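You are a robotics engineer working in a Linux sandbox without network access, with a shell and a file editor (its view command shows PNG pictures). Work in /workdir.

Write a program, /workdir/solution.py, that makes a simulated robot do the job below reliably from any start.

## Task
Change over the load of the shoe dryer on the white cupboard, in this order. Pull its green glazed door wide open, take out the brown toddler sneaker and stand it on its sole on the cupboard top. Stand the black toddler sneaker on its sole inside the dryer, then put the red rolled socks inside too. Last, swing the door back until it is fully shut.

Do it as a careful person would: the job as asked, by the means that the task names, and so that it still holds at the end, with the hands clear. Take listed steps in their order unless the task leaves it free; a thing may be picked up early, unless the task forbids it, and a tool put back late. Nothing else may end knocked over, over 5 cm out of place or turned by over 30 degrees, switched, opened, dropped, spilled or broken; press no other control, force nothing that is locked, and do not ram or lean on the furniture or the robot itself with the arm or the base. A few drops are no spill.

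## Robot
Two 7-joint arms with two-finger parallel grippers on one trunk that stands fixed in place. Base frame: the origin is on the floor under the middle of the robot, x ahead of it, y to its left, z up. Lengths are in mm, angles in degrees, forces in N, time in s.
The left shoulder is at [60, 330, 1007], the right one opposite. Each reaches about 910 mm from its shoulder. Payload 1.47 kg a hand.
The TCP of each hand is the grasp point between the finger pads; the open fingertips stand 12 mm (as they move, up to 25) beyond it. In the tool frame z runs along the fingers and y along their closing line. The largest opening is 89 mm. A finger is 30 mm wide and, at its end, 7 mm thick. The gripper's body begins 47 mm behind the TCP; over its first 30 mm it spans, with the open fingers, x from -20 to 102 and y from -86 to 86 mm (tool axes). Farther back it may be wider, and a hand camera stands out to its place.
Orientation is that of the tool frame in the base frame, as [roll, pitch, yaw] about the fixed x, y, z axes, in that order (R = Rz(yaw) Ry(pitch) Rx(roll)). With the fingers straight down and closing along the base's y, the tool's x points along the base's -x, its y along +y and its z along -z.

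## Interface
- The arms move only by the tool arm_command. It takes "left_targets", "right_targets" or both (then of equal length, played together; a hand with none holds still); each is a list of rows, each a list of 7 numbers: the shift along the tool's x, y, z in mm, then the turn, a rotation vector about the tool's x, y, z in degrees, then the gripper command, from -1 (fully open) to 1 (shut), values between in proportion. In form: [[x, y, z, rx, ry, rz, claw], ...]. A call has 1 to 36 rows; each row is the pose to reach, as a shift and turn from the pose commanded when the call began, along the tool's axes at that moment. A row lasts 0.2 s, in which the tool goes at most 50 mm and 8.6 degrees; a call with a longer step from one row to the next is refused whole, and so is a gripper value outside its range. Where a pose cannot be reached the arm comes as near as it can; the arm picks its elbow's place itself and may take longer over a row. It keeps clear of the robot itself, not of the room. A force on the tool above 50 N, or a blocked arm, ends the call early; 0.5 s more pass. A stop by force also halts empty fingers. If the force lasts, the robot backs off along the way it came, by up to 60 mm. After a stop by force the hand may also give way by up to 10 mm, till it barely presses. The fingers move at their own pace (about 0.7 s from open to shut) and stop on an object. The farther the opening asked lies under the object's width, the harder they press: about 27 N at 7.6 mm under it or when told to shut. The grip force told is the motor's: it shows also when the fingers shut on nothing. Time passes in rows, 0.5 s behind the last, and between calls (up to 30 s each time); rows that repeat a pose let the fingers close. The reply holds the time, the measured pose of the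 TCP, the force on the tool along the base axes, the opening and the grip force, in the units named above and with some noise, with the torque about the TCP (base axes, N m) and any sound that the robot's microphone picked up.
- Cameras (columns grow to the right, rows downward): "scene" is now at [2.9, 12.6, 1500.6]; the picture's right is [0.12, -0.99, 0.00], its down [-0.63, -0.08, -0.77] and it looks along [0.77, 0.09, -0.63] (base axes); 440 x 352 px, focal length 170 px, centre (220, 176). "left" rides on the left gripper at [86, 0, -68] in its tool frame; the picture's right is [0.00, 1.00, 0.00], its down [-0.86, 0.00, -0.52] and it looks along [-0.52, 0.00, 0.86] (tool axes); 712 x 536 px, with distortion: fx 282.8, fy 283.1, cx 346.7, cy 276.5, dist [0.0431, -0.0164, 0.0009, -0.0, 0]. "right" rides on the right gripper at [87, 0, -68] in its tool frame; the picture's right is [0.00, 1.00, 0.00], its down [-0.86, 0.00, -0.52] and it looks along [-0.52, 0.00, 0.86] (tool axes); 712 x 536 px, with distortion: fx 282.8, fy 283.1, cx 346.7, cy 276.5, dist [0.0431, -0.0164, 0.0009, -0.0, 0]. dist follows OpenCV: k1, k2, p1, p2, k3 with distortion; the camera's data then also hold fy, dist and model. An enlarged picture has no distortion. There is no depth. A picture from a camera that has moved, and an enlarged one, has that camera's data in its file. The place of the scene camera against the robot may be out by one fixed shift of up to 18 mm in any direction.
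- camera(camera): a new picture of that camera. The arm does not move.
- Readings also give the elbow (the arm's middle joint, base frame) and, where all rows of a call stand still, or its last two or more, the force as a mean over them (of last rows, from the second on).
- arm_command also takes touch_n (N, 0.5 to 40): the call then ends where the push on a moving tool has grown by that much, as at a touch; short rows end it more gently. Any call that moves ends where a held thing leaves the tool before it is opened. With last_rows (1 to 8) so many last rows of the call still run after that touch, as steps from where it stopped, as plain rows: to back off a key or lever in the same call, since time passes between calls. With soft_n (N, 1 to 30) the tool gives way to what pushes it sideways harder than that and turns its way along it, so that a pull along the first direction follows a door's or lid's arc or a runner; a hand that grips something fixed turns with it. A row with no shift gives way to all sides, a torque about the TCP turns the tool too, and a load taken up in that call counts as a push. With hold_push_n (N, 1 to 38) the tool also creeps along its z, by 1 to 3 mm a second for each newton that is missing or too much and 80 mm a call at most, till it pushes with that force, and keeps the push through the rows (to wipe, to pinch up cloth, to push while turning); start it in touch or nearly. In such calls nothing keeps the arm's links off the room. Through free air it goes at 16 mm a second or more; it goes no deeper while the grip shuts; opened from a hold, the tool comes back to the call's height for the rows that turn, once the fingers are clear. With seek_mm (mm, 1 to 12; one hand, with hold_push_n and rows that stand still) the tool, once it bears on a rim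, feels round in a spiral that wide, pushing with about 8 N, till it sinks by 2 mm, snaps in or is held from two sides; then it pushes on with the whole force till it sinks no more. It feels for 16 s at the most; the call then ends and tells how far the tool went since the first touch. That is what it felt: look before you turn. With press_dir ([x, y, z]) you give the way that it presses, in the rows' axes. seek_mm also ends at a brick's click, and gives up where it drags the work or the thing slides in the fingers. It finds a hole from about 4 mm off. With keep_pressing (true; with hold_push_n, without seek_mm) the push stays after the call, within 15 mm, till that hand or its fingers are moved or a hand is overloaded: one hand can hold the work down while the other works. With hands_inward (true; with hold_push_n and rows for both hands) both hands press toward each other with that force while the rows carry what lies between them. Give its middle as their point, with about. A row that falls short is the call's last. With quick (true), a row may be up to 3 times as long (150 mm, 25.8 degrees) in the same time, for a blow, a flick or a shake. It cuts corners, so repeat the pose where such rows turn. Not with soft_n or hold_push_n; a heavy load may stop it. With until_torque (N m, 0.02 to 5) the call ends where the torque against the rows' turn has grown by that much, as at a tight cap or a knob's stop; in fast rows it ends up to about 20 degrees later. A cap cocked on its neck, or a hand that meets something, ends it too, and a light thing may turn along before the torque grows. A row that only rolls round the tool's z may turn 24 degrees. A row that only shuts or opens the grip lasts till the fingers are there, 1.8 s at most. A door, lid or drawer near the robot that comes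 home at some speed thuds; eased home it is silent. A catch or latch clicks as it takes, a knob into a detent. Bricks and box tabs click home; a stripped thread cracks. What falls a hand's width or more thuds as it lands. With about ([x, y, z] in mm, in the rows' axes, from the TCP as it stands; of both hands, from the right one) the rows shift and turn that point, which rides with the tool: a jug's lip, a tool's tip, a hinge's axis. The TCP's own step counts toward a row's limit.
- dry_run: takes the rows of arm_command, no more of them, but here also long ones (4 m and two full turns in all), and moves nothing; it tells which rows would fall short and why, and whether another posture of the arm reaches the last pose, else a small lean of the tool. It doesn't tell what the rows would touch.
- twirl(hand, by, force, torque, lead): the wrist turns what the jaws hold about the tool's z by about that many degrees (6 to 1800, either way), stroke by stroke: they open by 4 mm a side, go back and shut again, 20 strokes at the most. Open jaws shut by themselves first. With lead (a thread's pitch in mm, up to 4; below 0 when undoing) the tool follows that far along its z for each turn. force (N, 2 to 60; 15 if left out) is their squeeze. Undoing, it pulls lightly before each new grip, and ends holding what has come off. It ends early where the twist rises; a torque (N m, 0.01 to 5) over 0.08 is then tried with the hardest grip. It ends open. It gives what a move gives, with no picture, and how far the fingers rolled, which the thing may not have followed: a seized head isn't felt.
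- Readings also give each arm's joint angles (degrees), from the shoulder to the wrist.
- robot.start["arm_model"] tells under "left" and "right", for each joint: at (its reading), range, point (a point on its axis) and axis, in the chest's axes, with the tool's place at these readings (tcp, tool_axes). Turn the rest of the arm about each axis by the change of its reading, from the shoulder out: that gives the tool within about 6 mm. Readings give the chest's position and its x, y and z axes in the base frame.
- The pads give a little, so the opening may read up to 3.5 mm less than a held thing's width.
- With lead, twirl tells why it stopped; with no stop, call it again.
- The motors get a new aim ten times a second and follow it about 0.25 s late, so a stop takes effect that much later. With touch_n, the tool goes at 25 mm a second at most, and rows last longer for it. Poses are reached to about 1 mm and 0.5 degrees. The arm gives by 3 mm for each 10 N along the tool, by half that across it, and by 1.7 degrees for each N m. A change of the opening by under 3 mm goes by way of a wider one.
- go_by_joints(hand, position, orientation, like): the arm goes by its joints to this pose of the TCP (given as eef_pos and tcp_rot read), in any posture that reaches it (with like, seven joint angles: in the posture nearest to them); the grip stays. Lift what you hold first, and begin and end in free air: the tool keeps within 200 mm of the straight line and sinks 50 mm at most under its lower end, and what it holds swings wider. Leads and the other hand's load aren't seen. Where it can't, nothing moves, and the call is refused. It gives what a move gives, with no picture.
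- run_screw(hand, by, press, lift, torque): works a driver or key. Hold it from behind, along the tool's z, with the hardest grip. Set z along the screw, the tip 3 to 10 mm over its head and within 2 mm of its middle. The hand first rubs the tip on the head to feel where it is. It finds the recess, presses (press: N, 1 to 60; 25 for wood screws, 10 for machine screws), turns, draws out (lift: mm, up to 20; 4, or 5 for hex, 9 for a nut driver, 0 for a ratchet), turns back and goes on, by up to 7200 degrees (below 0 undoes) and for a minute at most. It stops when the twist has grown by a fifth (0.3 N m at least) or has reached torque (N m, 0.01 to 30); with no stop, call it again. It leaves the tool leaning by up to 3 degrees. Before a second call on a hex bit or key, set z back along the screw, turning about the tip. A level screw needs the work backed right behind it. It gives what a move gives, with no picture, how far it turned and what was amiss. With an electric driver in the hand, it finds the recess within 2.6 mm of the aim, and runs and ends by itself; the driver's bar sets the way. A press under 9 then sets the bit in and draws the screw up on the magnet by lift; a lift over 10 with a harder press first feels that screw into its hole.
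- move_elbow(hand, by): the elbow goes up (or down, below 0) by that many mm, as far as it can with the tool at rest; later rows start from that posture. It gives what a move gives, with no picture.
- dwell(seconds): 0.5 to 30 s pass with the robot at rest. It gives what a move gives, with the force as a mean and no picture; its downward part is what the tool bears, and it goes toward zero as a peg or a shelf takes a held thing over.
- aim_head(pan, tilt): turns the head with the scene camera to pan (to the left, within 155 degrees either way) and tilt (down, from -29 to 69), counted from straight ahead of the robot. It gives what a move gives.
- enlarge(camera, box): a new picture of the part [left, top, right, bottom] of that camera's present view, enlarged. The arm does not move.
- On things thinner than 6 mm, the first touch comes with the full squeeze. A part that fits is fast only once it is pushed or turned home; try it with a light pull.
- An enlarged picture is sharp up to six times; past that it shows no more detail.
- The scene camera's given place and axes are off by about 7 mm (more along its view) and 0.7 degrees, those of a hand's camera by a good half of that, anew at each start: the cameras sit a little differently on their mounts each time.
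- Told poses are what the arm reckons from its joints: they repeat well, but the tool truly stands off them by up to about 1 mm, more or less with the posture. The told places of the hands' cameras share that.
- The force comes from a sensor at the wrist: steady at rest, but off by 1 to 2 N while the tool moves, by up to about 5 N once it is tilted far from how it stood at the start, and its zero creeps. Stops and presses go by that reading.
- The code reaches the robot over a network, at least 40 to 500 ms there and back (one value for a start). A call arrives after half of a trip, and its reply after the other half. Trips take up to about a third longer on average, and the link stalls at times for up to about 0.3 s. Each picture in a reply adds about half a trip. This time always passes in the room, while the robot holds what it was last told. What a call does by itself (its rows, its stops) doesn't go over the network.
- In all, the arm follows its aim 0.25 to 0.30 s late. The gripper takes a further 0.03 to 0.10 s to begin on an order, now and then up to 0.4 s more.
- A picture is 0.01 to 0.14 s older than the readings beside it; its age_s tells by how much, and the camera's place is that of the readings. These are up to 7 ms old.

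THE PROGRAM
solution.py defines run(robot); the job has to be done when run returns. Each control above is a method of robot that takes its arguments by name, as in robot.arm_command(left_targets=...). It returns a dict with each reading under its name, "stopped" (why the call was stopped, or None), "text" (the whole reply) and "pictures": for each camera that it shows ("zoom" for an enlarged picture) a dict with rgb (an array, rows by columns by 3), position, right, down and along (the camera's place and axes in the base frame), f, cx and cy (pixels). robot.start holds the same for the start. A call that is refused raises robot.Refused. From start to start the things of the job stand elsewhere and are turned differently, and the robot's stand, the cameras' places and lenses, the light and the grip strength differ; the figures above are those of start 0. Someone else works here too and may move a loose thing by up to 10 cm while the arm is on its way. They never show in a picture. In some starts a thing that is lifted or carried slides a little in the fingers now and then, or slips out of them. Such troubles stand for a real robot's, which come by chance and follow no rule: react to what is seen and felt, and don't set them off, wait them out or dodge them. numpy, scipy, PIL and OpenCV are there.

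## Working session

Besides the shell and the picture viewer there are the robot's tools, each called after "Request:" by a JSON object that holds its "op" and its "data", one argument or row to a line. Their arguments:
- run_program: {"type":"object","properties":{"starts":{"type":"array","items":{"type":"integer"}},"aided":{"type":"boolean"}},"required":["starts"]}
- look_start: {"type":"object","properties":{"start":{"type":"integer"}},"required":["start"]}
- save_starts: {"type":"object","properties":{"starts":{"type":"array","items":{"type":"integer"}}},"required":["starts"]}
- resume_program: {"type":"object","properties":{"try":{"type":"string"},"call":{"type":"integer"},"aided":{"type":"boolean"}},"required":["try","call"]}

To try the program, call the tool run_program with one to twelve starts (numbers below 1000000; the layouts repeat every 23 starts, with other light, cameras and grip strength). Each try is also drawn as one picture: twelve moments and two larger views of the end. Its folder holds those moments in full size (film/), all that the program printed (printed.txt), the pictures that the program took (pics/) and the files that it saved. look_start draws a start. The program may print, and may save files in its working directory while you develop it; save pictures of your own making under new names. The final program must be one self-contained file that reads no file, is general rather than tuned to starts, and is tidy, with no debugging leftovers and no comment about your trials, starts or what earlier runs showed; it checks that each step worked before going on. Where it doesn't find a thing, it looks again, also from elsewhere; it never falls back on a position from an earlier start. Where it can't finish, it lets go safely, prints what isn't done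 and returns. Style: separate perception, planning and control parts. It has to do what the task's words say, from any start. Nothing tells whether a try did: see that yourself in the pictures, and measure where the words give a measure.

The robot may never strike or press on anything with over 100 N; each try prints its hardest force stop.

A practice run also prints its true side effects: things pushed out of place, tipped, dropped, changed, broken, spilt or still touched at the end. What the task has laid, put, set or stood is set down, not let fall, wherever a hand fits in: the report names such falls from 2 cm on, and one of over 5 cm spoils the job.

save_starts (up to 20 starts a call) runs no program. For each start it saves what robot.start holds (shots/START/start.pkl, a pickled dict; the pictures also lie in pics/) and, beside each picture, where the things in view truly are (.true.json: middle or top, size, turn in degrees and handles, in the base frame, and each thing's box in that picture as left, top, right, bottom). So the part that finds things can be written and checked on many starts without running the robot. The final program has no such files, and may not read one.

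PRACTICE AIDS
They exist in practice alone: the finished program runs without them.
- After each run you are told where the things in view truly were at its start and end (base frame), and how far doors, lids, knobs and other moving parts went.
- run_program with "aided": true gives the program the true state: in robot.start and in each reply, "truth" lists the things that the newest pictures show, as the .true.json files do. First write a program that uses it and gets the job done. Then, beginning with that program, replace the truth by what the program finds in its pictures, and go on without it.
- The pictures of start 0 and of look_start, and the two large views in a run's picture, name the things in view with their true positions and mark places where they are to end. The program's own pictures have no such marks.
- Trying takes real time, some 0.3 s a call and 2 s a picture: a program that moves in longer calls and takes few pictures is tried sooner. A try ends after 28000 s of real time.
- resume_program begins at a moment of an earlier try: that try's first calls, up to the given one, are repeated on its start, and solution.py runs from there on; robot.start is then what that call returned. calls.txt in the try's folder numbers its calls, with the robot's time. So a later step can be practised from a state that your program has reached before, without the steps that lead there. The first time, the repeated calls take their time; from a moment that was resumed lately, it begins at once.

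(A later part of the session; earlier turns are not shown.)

```bash
cd /workdir/dev; ls -la . src; cat src/10_geometry.py src/20_robot.py
```

```text
.:
total 23400
drwxr-xr-x 3 agent agent    4096 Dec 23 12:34 .
drwxr-xr-x 7 agent agent    4096 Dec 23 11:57 ..
-rw-r--r-- 1 agent agent    2623 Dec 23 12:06 ak.py
-rw-r--r-- 1 agent agent    2650 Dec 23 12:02 base.py
-rw-r--r-- 1 agent agent    1380 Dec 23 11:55 cam.py
-rw-r--r-- 1 agent agent     976 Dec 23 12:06 e3.py
-rw-r--r-- 1 agent agent     942 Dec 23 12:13 e4.py
-rw-r--r-- 1 agent agent    1428 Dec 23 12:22 e5.py
-rw-r--r-- 1 agent agent    2309 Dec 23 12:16 hull.py
-rw-r--r-- 1 agent agent 7326940 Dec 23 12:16 hull0.npz
-rw-r--r-- 1 agent agent 7800790 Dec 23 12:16 hull1.npz
-rw-r--r-- 1 agent agent    1755 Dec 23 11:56 kin.py
-rw-r--r-- 1 agent agent     661 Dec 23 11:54 kin0.py
-rw-r--r-- 1 agent agent     382 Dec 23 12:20 lib.py
-rw-r--r-- 1 agent agent 2601362 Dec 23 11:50 m0.png
-rw-r--r-- 1 agent agent 2294502 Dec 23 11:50 m1.png
-rw-r--r-- 1 agent agent      90 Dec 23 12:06 mk.sh
-rw-r--r-- 1 agent agent      75 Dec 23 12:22 mk2.sh
-rw-r--r-- 1 agent agent    1707 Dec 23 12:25 mock0.py
-rw-r--r-- 1 agent agent     400 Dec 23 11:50 mont.py
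-rw-r--r-- 1 agent agent    1935 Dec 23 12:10 ov.py
-rw-r--r-- 1 agent agent    1509 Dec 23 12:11 rect.py
-rw-r--r-- 1 agent agent 1479568 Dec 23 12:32 sheet.png
-rw-r--r-- 1 agent agent     890 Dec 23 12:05 sheet.py
-rw-r--r-- 1 agent agent 2318572 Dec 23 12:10 sheet0.png
drwxr-xr-x 2 agent agent    4096 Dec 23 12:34 src
-rw-r--r-- 1 agent agent     446 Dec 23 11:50 summ.py
-rw-r--r-- 1 agent agent     716 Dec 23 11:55 t1.py
-rw-r--r-- 1 agent agent     270 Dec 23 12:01 t2.py
-rw-r--r-- 1 agent agent     504 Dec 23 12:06 t3.py
-rw-r--r-- 1 agent agent     604 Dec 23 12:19 t4.py
-rw-r--r-- 1 agent agent     477 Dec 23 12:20 t5.py
-rw-r--r-- 1 agent agent     613 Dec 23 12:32 t6.py
-rw-r--r-- 1 agent agent     889 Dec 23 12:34 t7.py
-rw-r--r-- 1 agent agent    1005 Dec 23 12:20 truth.py
-rw-r--r-- 1 agent agent    1867 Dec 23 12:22 xp.py

src:
total 64
drwxr-xr-x 2 agent agent  4096 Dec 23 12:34 .
drwxr-xr-x 3 agent agent  4096 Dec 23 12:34 ..
-rw-r--r-- 1 agent agent  5068 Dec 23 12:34 10_geometry.py
-rw-r--r-- 1 agent agent  8747 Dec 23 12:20 20_robot.py
-rw-r--r-- 1 agent agent  5039 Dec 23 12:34 30_room.py
-rw-r--r-- 1 agent agent  5731 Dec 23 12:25 50_motion_planning.py
-rw-r--r-- 1 agent agent  2716 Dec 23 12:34 52_door_planning.py
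-rw-r--r-- 1 agent agent 12175 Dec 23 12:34 54_carry_planning.py
-rw-r--r-- 1 agent agent  4055 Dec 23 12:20 60_control.py
"""Change over the load of a shoe dryer with two arms.

Parts: geometry, models of robot and room, perception, planning, control, and the job.
Lengths are in mm, angles in degrees, forces in N; poses are 4 x 4 matrices in the base frame.
"""
from dataclasses import dataclass, field, replace
from itertools import product

import cv2
import numpy as np
from scipy.ndimage import map_coordinates
from scipy.optimize import least_squares, minimize
from scipy.spatial.transform import Rotation


class Failure(Exception):
    """A step could not be done."""


# ======================================================================================
# Geometry
# ======================================================================================

def turn(axis, degrees):
    """Rotation about 'x', 'y' or 'z'; an array of angles gives an array of poses."""
    angle = np.radians(np.asarray(degrees, float))
    i, j = {'x': (1, 2), 'y': (2, 0), 'z': (0, 1)}[axis]
    pose = np.tile(np.eye(4), angle.shape + (1, 1))
    pose[..., i, i] = pose[..., j, j] = np.cos(angle)
    pose[..., j, i] = np.sin(angle)
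    pose[..., i, j] = -pose[..., j, i]
    return pose


def shift(x=0.0, y=0.0, z=0.0):
    vector = np.stack(np.broadcast_arrays(x, y, z), -1)
    pose = np.tile(np.eye(4), vector.shape[:-1] + (1, 1))
    pose[..., :3, 3] = vector
    return pose


def planar(x, y, z, yaw):
    return shift(x, y, z) @ turn('z', yaw)


def pointing(heading, pitch):
    """Tool attitude with the fingers along heading, pitched down, and the camera on top."""
    return turn('z', heading) @ turn('y', 90.0 + np.asarray(pitch)) @ turn('z', 180.0)


def invert(pose):
    out = np.array(pose)
    out[..., :3, :3] = np.swapaxes(pose[..., :3, :3], -1, -2)
    out[..., :3, 3] = -np.einsum('...ij,...j->...i', out[..., :3, :3], pose[..., :3, 3])
    return out


def transform(pose, points):
    """Points (..., n, 3) given in the frame of pose (..., 4, 4), in the outer frame."""
    points = np.asarray(points, float)
    if points.ndim == 1:
        return pose[..., :3, :3] @ points + pose[..., :3, 3]
    return points @ np.swapaxes(pose[..., :3, :3], -1, -2) + pose[..., None, :3, 3]


def moved(pose, vector):
    """The pose shifted along the base axes."""
    return shift(*vector) @ pose


def yaw_of(pose):
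    return np.degrees(np.arctan2(pose[..., 1, 0], pose[..., 0, 0]))


def wrap(degrees):
    return (degrees + 180.0) % 360.0 - 180.0


def rotation_vector(matrix):
    return Rotation.from_matrix(matrix[..., :3, :3]).as_rotvec(degrees=True)


def small_motion(vector):
    """Pose from a shift and a rotation vector."""
    pose = shift(*vector[:3])
    pose[:3, :3] = Rotation.from_rotvec(vector[3:], degrees=True).as_matrix()
    return pose


def separation(a, b):
    """Distance and angle between two poses."""
    between = invert(a) @ b
    return (np.linalg.norm(between[..., :3, 3], axis=-1),
            np.linalg.norm(rotation_vector(between), axis=-1))


def blend(a, b, share):
    between = invert(a) @ b
    return a @ small_motion(share * np.r_[between[:3, 3], rotation_vector(between)])


def subdivide(waypoints, step=20.0, angle=6.0):
    """Poses along the straight lines between the waypoints."""
    poses = [waypoints[0]]
    for a, b in zip(waypoints, waypoints[1:]):
        far, turned = separation(a, b)
        count = int(np.ceil(max(far / step, turned / angle)))
        poses += [blend(a, b, (i + 1) / count) for i in range(count)]
    return np.array(poses)


@dataclass
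class Balls:
    """Spheres that stand in for a body: centres (..., n, 3) and radii (n)."""
    centres: np.ndarray
    radii: np.ndarray

    def at(self, pose):
        return Balls(transform(pose, self.centres), self.radii)

    def gap(self, solids):
        """Least distance to any of the solids."""
        gaps = np.full(self.centres.shape[:-2], 500.0)
        for solid in solids:
            gaps = np.minimum(gaps, (solid.distance(self.centres) - self.radii).min(-1))
        return gaps

    def gap_to_balls(self, other):
        apart = self.centres[..., :, None, :] - other.centres[..., None, :, :]
        reach = self.radii[:, None] + other.radii
        return (np.sqrt((apart ** 2).sum(-1)) - reach).min((-1, -2))


@dataclass
class Box:
    """The block from low to high in the frame of pose."""
    pose: np.ndarray
    low: tuple
    high: tuple

    def distance(self, points):
        local = transform(invert(self.pose), points)
        beyond = np.maximum(self.low - local, local - self.high)
        outside = np.sqrt((np.maximum(beyond, 0.0) ** 2).sum(-1))
        return outside + np.minimum(beyond.max(-1), 0.0)

    def corners(self):
        return transform(self.pose, list(product(*zip(self.low, self.high))))


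@dataclass
class Hull:
    """The convex body inside the planes (normal, offset) in the frame of pose."""
    pose: np.ndarray
    planes: np.ndarray

    def distance(self, points):
        local = transform(invert(self.pose), points)
        return (local @ self.planes[:, :3].T + self.planes[:, 3]).max(-1)


# ======================================================================================
# Model of the robot
# ======================================================================================

HANDS = ('right', 'left')
OPEN = 88.9
FINGER_WIDTH = 30.0
SHOULDER = np.array([60.0, -330.0, 1007.0])
LINKS = np.array([[0, 0, 0], [0, 0, 0], [0, 0, 293], [52.5, 0, 0], [-77.5, 0, 342.5],
                  [0, 0, 0], [-76, 0, 97], [0, 0, 149.8]], float)
JOINT_LOW = np.array([-175, -116, -175, -3, -175, -95, -175], float)
JOINT_HIGH = np.array([175, 118, 175, 181, 175, 178, 175], float)
EASY_POSTURE = np.array([15, -20, -10, 110, 0, 55, 0], float)
PARKED = np.array([-25, -45, 0, 115, 0, 75, 0], float)
CAMERA_ON_TOOL = np.array([[0, -0.856, -0.517, 86.5], [1, 0, 0, 0], [0, -0.517, 0.856, -68],
                           [0, 0, 0, 1]])
STAND = [Box(np.eye(4), (-170, -470, 690), (190, 470, 742)),
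         Box(np.eye(4), (-140, -40, 740), (-55, 40, 1420)),
         Box(np.eye(4), (-140, -90, 1420), (60, 90, 1620))]
# Capsules of the right arm: link, one end, the other end, radius.
CAPSULES = [(0, (0, 0, -230), (0, 0, 0), 50), (0, (0, 0, 0), (0, 85, 0), 52),
            (1, (0, 90, 0), (0, 85, 125), 47), (1, (0, 45, 130), (0, 0, 140), 50),
            (1, (0, 0, 180), (0, 0, 240), 50), (2, (25, 0, -30), (52, 0, 0), 52),
            (2, (52, -30, 0), (52, -60, 0), 50), (3, (-20, -68, 25), (-70, -55, 95), 44),
            (3, (-77, 0, 100), (-77, 0, 210), 47), (4, (0, -45, -105), (0, -52, -35), 37),
            (4, (0, 20, 0), (0, -42, 0), 45), (5, (-38, 0, 0), (-76, 0, -5), 48),
            (5, (-76, 0, 35), (-76, 0, 85), 43)]


def finger_balls(opening):
    """The two fingers with their linkage, in the tool frame."""
    swing = 0.85 * (1 - opening / OPEN)
    cos, sin = np.cos(swing), np.sin(swing)
    pad, tip = opening / 2, 35.5 * sin + 42 * cos - 30
    half = [(x, pad + 3.5, tip - 4, 4) for x in (-11, 0, 11)]
    half += [(x, pad + 6, tip - back, 6) for x in (-9, 9) for back in (16, 28)]
    half += [(x, pad + 14, tip - 43, 9) for x in (-7, 7)]
    half += [(0, pad + 25, tip - 60, 11), (0, 35 + 41 * cos - 23 * sin, 41 * sin + 23 * cos - 91, 11)]
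    rows = np.array([(x, side * y, z, r) for x, y, z, r in half for side in (1, -1)])
    return Balls(rows[:, :3], rows[:, 3])


def palm_balls():
    """The gripper's body with its camera, in the tool frame."""
    rows = [(x, y, -59, 12) for x in (-10, 10) for y in (-40, -20, 0, 20, 40)]
    rows += [(0, y, -82, 27) for y in (-26, 0, 26)]
    rows += [(0, y, -110, 35) for y in (-16, 16)] + [(0, y, -140, 39) for y in (-8, 8)]
    rows += [(-46, y, z, 14) for y in (-10, 10) for z in (-89, -108)]
    rows += [(96, 0, -80, 23), (62, 0, -107, 11), (0, 0, -170, 42), (0, 46, -167, 10),
             (0, -46, -167, 10)]
    rows = np.array(rows, float)
    return Balls(rows[:, :3], rows[:, 3])


PALM = palm_balls()


def hand_balls(opening):
    fingers = finger_balls(opening)
    return Balls(np.r_[fingers.centres, PALM.centres], np.r_[fingers.radii, PALM.radii])


class Arm:
    """Kinematics and bulk of one arm; the left one is the mirror image of the right."""

    def __init__(self, hand):
        self.side = 1.0 if hand == 'right' else -1.0
        self.mirror = np.array([1.0, self.side, 1.0])
        self.shoulder = SHOULDER * self.mirror
        links, centres, radii = [], [], []
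        for link, a, b, radius in CAPSULES:
            count = int(np.ceil(np.linalg.norm(np.subtract(a, b)) / 45)) + 1
            links += [link] * count
            radii += [radius] * count
            centres += list(np.linspace(a, b, count) * self.mirror)
        self.ball_links = np.array(links)
        self.ball_centres, self.ball_radii = np.array(centres), np.array(radii, float)

    def frames(self, joints):
        """Poses (..., 8, 4, 4) of the seven links and the tool."""
        joints = np.asarray(joints, float)
        pose, out = shift(*self.shoulder), []
        for j in range(7):
            step = turn('y', joints[..., j]) if j % 2 else turn('z', self.side * joints[..., j])
            step[..., :3, 3] = LINKS[j]
            pose = pose @ step
            out.append(pose)
        out.append(pose @ planar(*LINKS[7], 180.0))
        return np.stack(out, -3)

    def tool(self, joints):
        return self.frames(joints)[..., 7, :, :]

    def balls(self, frames, links=range(7)):
        chosen = np.isin(self.ball_links, links)
        of = frames[..., self.ball_links[chosen], :3, :]
        centres = np.einsum('...nij,nj->...ni', of[..., :3], self.ball_centres[chosen])
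        return Balls(centres + of[..., 3], self.ball_radii[chosen])

    def overreach(self, poses):
        """How much too far the wrist's centre is at best; below 0 within reach."""
        to_shoulder = transform(invert(poses), self.shoulder)
        across = np.hypot(to_shoulder[..., 0], to_shoulder[..., 1]) + LINKS[6, 0]
        along = to_shoulder[..., 2] + LINKS[6, 2] + LINKS[7, 2]
        span = np.linalg.norm(LINKS[2] + LINKS[3]) + np.linalg.norm(LINKS[4])
        return np.hypot(across, along) - span

    def postures(self, pose):
        """All joint angles that reach the pose, over a grid of the last joint; easy ones first."""
        def matrix(axis, angle):
            return turn(axis, angle)[..., :3, :3]

        def slope(x, z):
            return np.degrees(np.arctan2(x, z))

        attitude = pose[:3, :3] * np.outer(self.mirror, self.mirror)
        q7 = np.arange(-162.0, 163.0, 4.0)
        r6 = attitude @ matrix('z', 180.0 - q7)
        wrist = pose[:3, 3] * self.mirror - LINKS[7, 2] * attitude[:, 2] - r6 @ LINKS[6] - SHOULDER
        upper, fore = LINKS[2] + LINKS[3], LINKS[4]
        cos = ((wrist ** 2).sum(1) - upper @ upper - fore @ fore) / (
            2 * np.linalg.norm(upper) * np.linalg.norm(fore))
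        q4 = slope(*upper[::2]) - slope(*fore[::2]) + np.degrees(np.arccos(np.clip(cos, -1, 1)))
        in4 = matrix('y', -q4) @ upper + fore
        in6 = np.einsum('nji,nj->ni', r6, wrist)
        sin5 = -in6[:, 1] / in4[:, 0]
        solvable = (np.abs(cos) < 1) & (np.abs(sin5) < 1)
        principal = np.degrees(np.arcsin(np.clip(sin5, -1, 1)))
        found = []
        for q5, sign in product((principal, 180 - principal), (1, -1)):
            q6 = slope(in4[:, 0] * np.cos(np.radians(q5)), in4[:, 2]) - slope(in6[:, 0], in6[:, 2])
            r3 = r6 @ matrix('y', -q6) @ matrix('z', -q5) @ matrix('y', -q4)
            q1 = slope(sign * r3[:, 1, 2], sign * r3[:, 0, 2])
            q2 = sign * np.degrees(np.arccos(np.clip(r3[:, 2, 2], -1, 1)))
            q3 = slope(sign * r3[:, 2, 1], -sign * r3[:, 2, 0])
            found.append(wrap(np.c_[q1, q2, q3, q4, q5, q6, q7])[solvable])
        joints = np.vstack(found)
        joints = joints[self.leeway(joints) > 0]
        return joints[np.argsort(self.strain(joints))]

    @staticmethod
    def leeway(joints):
        """Degrees left to the joints' ends and to a stretched or folded elbow, less a reserve."""
        ends = np.minimum(joints - JOINT_LOW, JOINT_HIGH - joints).min(-1) - 8
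        return np.minimum(ends, np.minimum(joints[..., 3] - 36, 168 - joints[..., 3]))

    @staticmethod
    def strain(joints):
        weights = np.array([0.8, 0.5, 0.8, 0.3, 1.0, 0.6, 0.6])
        return np.linalg.norm((joints - EASY_POSTURE) * weights, axis=-1)

    def follow(self, joints, poses):
        """Joint paths (n, k, 7) from n postures along k poses, by least joint motion as the
        robot does it, and for each whether it keeps to the poses without a jump."""
        joints, path = np.array(joints, float), []
        kept = np.ones(len(joints), bool)
        for pose in poses:
            before = joints
            for _ in range(3):
                frames = self.frames(joints)
                tool = frames[:, 7]
                axes = frames[:, :7, :3, 2] * self.side
                axes[:, 1::2] = frames[:, 1:7:2, :3, 1]
                levers = (tool[:, None, :3, 3] - frames[:, :7, :3, 3]) / 1000
                jacobian = np.concatenate([np.cross(axes, levers), axes], -1)
                twist = np.cross(tool[:, :3, :3], pose[:3, :3], axis=-2).sum(-1) / 2
                error = np.c_[(pose[:3, 3] - tool[:, :3, 3]) / 1000, twist]
                square = np.swapaxes(jacobian, 1, 2) @ jacobian + 1e-5 * np.eye(6)
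                step = jacobian @ np.linalg.solve(square, error[..., None])
                joints = joints + np.degrees(step[..., 0])
            kept &= np.linalg.norm(error, axis=1) < 1e-3
            kept &= (np.abs(joints - before).max(1) < 24) & (self.leeway(joints) > 0)
            path.append(joints)
        return np.stack(path, 1), kept


ARMS = {hand: Arm(hand) for hand in HANDS}
```

```bash
cd /workdir/dev; cat src/30_room.py src/50_motion_planning.py src/52_door_planning.py
```

```text
# ======================================================================================
# Model of the room
# ======================================================================================
# The dryer's frame lies on the floor under the hinge, x into the dryer and y to its left.
# The cupboard's frame lies on the floor under its front right corner, with like axes.

TOP = 800.0
RACK = 836.0
CEILING = 1084.0
DRYER_WIDTH, DRYER_DEPTH, DRYER_TOP = 400.0, 388.0, 1155.0
WALL = 16.0
DOOR_THICKNESS, DOOR_BOTTOM, DOOR_TOP = 18.0, 806.0, 1094.0
HANDLE = np.array([-40.0, -370.0, 955.0])
CUPBOARD_DEPTH, CUPBOARD_WIDTH = 480.0, 1290.0


class Shape:
    """A thing as cross-sections along its length x, standing on z = 0.

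    A section is (x, right, left, shoulder, crown, top): it is as wide as right to left up to
    the height of its shoulder, and narrows from there to crown times that at its top.
    """

    def __init__(self, sections):
        self.sections = np.array(sections, float)
        self.length = np.ptp(self.sections[:, 0])
        self.width = np.ptp(self.sections[:, 1:3])
        self.height = self.sections[:, 5].max()
        self.points = self.rings().reshape(-1, 3)
        self.balls = Balls(self.points, np.zeros(len(self.points)))
        normals = np.array([(x, y, z) for x, y, z in product((-2, -1, 0, 1, 2), repeat=3)
                            if np.gcd.reduce((x, y, z)) == 1 and (z >= 0 or x == y == 0)
                            and abs(x) + abs(y) + abs(z) < 4], float)
        normals /= np.linalg.norm(normals, axis=1, keepdims=True)
        self.planes = np.c_[normals, -(self.points @ normals.T).max(0)]

    def rings(self):
        x, right, left, shoulder, crown, top = self.sections.T
        middle, half, foot = (left + right) / 2, (left - right) / 2 * crown, 0 * x
        outline = [(right, foot), (right, shoulder), (middle - half, top),
                   (middle + half, top), (left, shoulder), (left, foot)]
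        return np.stack([np.c_[x, y, z] for y, z in outline], 1)

    def solid(self, pose):
        return Hull(pose, self.planes)


SHAPES = {
    'brown sneaker': Shape([(-67, -10, 10, 20, .8, 62), (-55, -21, 21, 20, .7, 64),
                            (-10, -26, 26, 15, .5, 66), (15, -29, 29, 15, .4, 54),
                            (40, -29, 29, 15, .5, 40), (58, -22, 22, 15, .6, 32),
                            (67, -9, 9, 15, .6, 24)]),
    'black sneaker': Shape([(-71, -10, 10, 20, .8, 58), (-58, -22, 22, 20, .7, 61),
                            (-8, -28, 28, 15, .5, 70), (17, -31, 31, 15, .4, 57),
                            (42, -31, 31, 15, .5, 40), (61, -24, 24, 15, .6, 31),
                            (71, -10, 10, 15, .6, 22)]),
    'red socks': Shape([(-43, -32, 32, 42, .5, 59), (43, -32, 32, 42, .5, 59)]),
}


@dataclass
class Room:
    """What is known of the furniture, and the poses of the loose things by name."""
    dryer: np.ndarray
    cupboard: np.ndarray
    door_angle: float = 0.0
    things: dict = field(default_factory=dict)

    def door(self, angle=None):
        return self.dryer @ turn('z', -np.asarray(self.door_angle if angle is None else angle))

    def door_solids(self, angle=None):
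        """The door's leaf and its handle."""
        pose = self.door(angle)
        return [Box(pose, (0, -DRYER_WIDTH, DOOR_BOTTOM), (DOOR_THICKNESS, 0, DOOR_TOP)),
                Box(pose, HANDLE - (7, 7, 75), HANDLE + (40, 7, 75))]

    def surfaces(self):
        """What things stand on: the cupboard, and the dryer's base with the rack."""
        return [Box(self.cupboard, (0, 0, 0), (CUPBOARD_DEPTH, CUPBOARD_WIDTH, TOP)),
                Box(self.dryer, (DOOR_THICKNESS, -DRYER_WIDTH, TOP), (DRYER_DEPTH, 0, RACK))]

    def walls(self):
        """The dryer's casing and cord, the things on its left, and the room's walls."""
        front, right = DOOR_THICKNESS, -DRYER_WIDTH
        return [Box(self.dryer, (front, right, TOP), (DRYER_DEPTH, right + WALL, DRYER_TOP)),
                Box(self.dryer, (front, -WALL, TOP), (DRYER_DEPTH, 0, DRYER_TOP)),
                Box(self.dryer, (front, right, CEILING), (DRYER_DEPTH, 0, DRYER_TOP)),
                Box(self.dryer, (-10, right, DOOR_TOP), (front, 0, DRYER_TOP)),
                Box(self.dryer, (330, right, TOP), (DRYER_DEPTH, 0, DRYER_TOP)),
                Box(self.dryer, (10, 40, TOP), (440, 700, 1040)),
                Box(self.cupboard, (CUPBOARD_DEPTH - 70, -600, 0), (900, 2000, 2500)),
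                Box(self.cupboard, (-1500, -900, 0), (900, -520, 2500))]

    def thing_solids(self, without=None):
        return [SHAPES[name].solid(pose) for name, pose in self.things.items() if name != without]

    def obstacles(self, without=None):
        return self.walls() + self.door_solids() + self.thing_solids(without)

    def solids(self):
        return self.surfaces() + self.obstacles()

    def in_dryer(self, pose):
        x, y, _ = transform(invert(self.dryer), pose[:3, 3])
        return 0 < x < DRYER_DEPTH and -DRYER_WIDTH < y < 0


# ======================================================================================
# Planning: motions of an arm
# ======================================================================================

ARM_MARGIN = 8.0
FREE_MARGIN = 22.0


@dataclass
class Leg:
    """A stretch of the tool's way, with what the arm has to keep clear of on it."""
    waypoints: list
    opening: float
    solids: list

    def poses(self):
        return subdivide(self.waypoints)


@dataclass
class Motion:
    """Named legs that one hand runs one after the other, from a given posture."""
    hand: str
    posture: np.ndarray
    legs: dict
    cost: float


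def robot_gap(hand, frames, opening, other_joints):
    """Least distance of the arm from the stand, its own shoulder and the other arm."""
    arm = ARMS[hand]
    other = ARMS[HANDS[hand == HANDS[0]]]
    other_frames = other.frames(other_joints)
    grip, other_grip = hand_balls(opening), PALM.at(other_frames[7])
    grip = Balls(grip.centres[::2], grip.radii[::2] + 10).at(frames[..., 7, :, :])
    far, near = arm.balls(frames, (4, 5)), arm.balls(frames, (0, 1))
    moving, other_arm = arm.balls(frames, (2, 3, 4, 5)), other.balls(other_frames)
    return np.min([grip.gap(STAND), moving.gap(STAND), grip.gap_to_balls(near),
                   far.gap_to_balls(near), grip.gap_to_balls(other_arm),
                   moving.gap_to_balls(other_arm), grip.gap_to_balls(other_grip),
                   moving.gap_to_balls(other_grip)], 0)


def fit_posture(hand, legs, other_joints, tries=20):
    """The Motion with the best first posture from which the arm runs the legs, or None."""
    arm = ARMS[hand]
    ways = {name: leg.poses() for name, leg in legs.items()}
    if max(arm.overreach(poses).max() for poses in ways.values()) > -4:
        return None
    first = arm.postures(next(iter(ways.values()))[0])
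    first = first[arm.strain(first) < 200]
    first = first[::max(1, len(first) // tries)]
    joints, strain, gap = first, np.zeros(len(first)), np.full(len(first), 40.0)
    for name, leg in legs.items():
        if not len(first):
            return None
        path, kept = arm.follow(joints, ways[name])
        first, path, strain, gap = first[kept], path[kept], strain[kept], gap[kept]
        if not len(first):
            return None
        frames = arm.frames(path)
        gap = np.minimum(gap, arm.balls(frames).gap(leg.solids).min(1))
        gap = np.minimum(gap, robot_gap(hand, frames[:, ::2], leg.opening, other_joints).min(1) - 5)
        strain = np.maximum(strain, arm.strain(path).max(1))
        kept = gap > ARM_MARGIN
        first, joints, strain, gap = first[kept], path[kept, -1], strain[kept], gap[kept]
    if not len(first):
        return None
    cost = strain / 10 + (40 - gap) / 3
    return Motion(hand, first[cost.argmin()], legs, cost.min())


def joint_line(a, b, step=3.0):
    return np.linspace(a, b, int(np.abs(b - a).max() / step) + 2)


class RoutePlanner:
    """Finds ways by the joints through free air for an empty hand."""

    def __init__(self, hand, opening, solids, other_joints):
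        self.hand, self.arm, self.opening = hand, ARMS[hand], opening
        self.solids, self.other_joints = solids, other_joints

    def gaps(self, joints):
        frames = self.arm.frames(joints)
        return np.min([hand_balls(self.opening).at(frames[..., 7, :, :]).gap(self.solids),
                       self.arm.balls(frames).gap(self.solids) + 8,
                       robot_gap(self.hand, frames, self.opening, self.other_joints) + 8], 0)

    def clear(self, a, b):
        """Whether the line keeps its margin, or near its ends at least the gap that they have."""
        line = joint_line(a, b)
        gaps = self.gaps(line)
        ramp = 0.5 * np.abs(line - a).max(1)
        needed = np.minimum(gaps[0] - 2 + ramp, gaps[-1] - 2 + ramp[::-1])
        return bool((gaps > np.minimum(needed, FREE_MARGIN)).all())

    def route(self, start, goal):
        """Postures from start to goal with clear lines between them, or None."""
        if self.clear(start, goal):
            return [start, goal]
        random = np.random.default_rng(0)
        centres = [start, goal, (start + goal) / 2, EASY_POSTURE - (15, 20, -10, 0, 0, 0, 0)]
        vias = np.vstack([random.normal(centre, spread, (60, 7))
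                          for centre in centres for spread in (10, 25)])
        vias = vias[(self.arm.leeway(vias) > 0) & (self.gaps(vias) > FREE_MARGIN + 15)]
        vias = vias[np.argsort(np.linalg.norm(vias - start, axis=1)
                               + np.linalg.norm(vias - goal, axis=1))]
        leaving, arriving = [], []
        for via in vias:
            leaves, arrives = self.clear(start, via), self.clear(via, goal)
            if leaves and arrives:
                return [start, via, goal]
            leaving += [via] * leaves
            arriving += [via] * arrives
        for a, b in product(leaving[:15], arriving[:15]):
            if self.clear(a, b):
                return [start, a, b, goal]
        return None

    def hops(self, a, b):
        """The line cut into pieces on which the tool goes nearly straight."""
        for count in range(1, 12):
            cuts = np.linspace(a, b, count + 1)
            if all(self._nearly_straight(*piece) for piece in zip(cuts, cuts[1:])):
                break
        return list(cuts[1:])

    def _nearly_straight(self, a, b):
        points = self.arm.tool(np.linspace(a, b, 9))[:, :3, 3]
        bow = np.linalg.norm(points - np.linspace(points[0], points[-1], 9), axis=1).max()
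        sag = min(points[0, 2], points[-1, 2]) - points[:, 2].min()
        return bow < 80 and sag < 20 and np.abs(b - a).max() < 75


# ======================================================================================
# Planning: the door
# ======================================================================================

AJAR, WIDE_OPEN = 35.0, 104.0
HANDLE_OPENING, EDGE_OPENING, EDGE_PLAY = 50.0, 70.0, 5.0


def backed_off(pose, distance):
    return pose @ shift(z=-distance)


def door_arc(room, hold, start, end):
    """The door's angles and the tool's poses while a hold on the door goes round with it."""
    angles = np.linspace(start, end, int(abs(end - start) / 2.5) + 2)
    return angles, room.door(angles) @ hold


def door_motion(room, hand, hold, start, end, openings, stand_off, other_joints):
    """Reach a hold on the door, take it from start to end, and leave it; None if blocked."""
    angles, arc = door_arc(room, hold, start, end)
    fixed = room.surfaces() + room.walls() + room.thing_solids()
    wide, narrow = openings
    legs = {'reach': Leg([backed_off(arc[0], stand_off), arc[0]], wide,
                         fixed + room.door_solids(start)),
            'swing': Leg(list(arc), narrow, fixed + room.door_solids(angles)),
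            'leave': Leg([arc[-1], backed_off(arc[-1], stand_off)], wide,
                         fixed + room.door_solids(end))}
    for leg in legs.values():
        poses = leg.poses()
        if hand_balls(leg.opening).at(poses).gap(fixed).min() < 15:
            return None
        if PALM.at(poses).gap(leg.solids).min() < 12:
            return None
    return fit_posture(hand, legs, other_joints)


def cheapest(motions):
    return min((motion for motion in motions if motion), key=lambda m: m.cost, default=None)


def plan_handle(room, start, end, other_joints):
    """Move the door by its handle."""
    attitudes = ((15, 0), (30, 0), (35, 180), (45, 180))
    holds = [backed_off(shift(*HANDLE) @ pointing(heading, pitch) @ turn('z', roll), 6)
             for heading, (pitch, roll) in product((-15, 0, 15, 30), attitudes)]
    return cheapest(door_motion(room, hand, hold, start, end, (HANDLE_OPENING, 10.0), 70,
                                other_joints) for hand, hold in product(HANDS, holds))


def plan_edge(room, start, end, other_joints):
    """Move the door with the fingers astride its top edge."""
    holds = [shift(DOOR_THICKNESS / 2, -radius, DOOR_TOP - 8) @ pointing(heading, pitch)
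             for radius, (heading, pitch) in product(
                 (200, 250, 300), ((90, 60), (90, 90), (90, 120), (-90, 60), (-90, 90)))]
    openings = EDGE_OPENING, DOOR_THICKNESS + 2 * EDGE_PLAY
    return cheapest(door_motion(room, hand, hold, start, end, openings, 70, other_joints)
                    for hand, hold in product(HANDS, holds))
```

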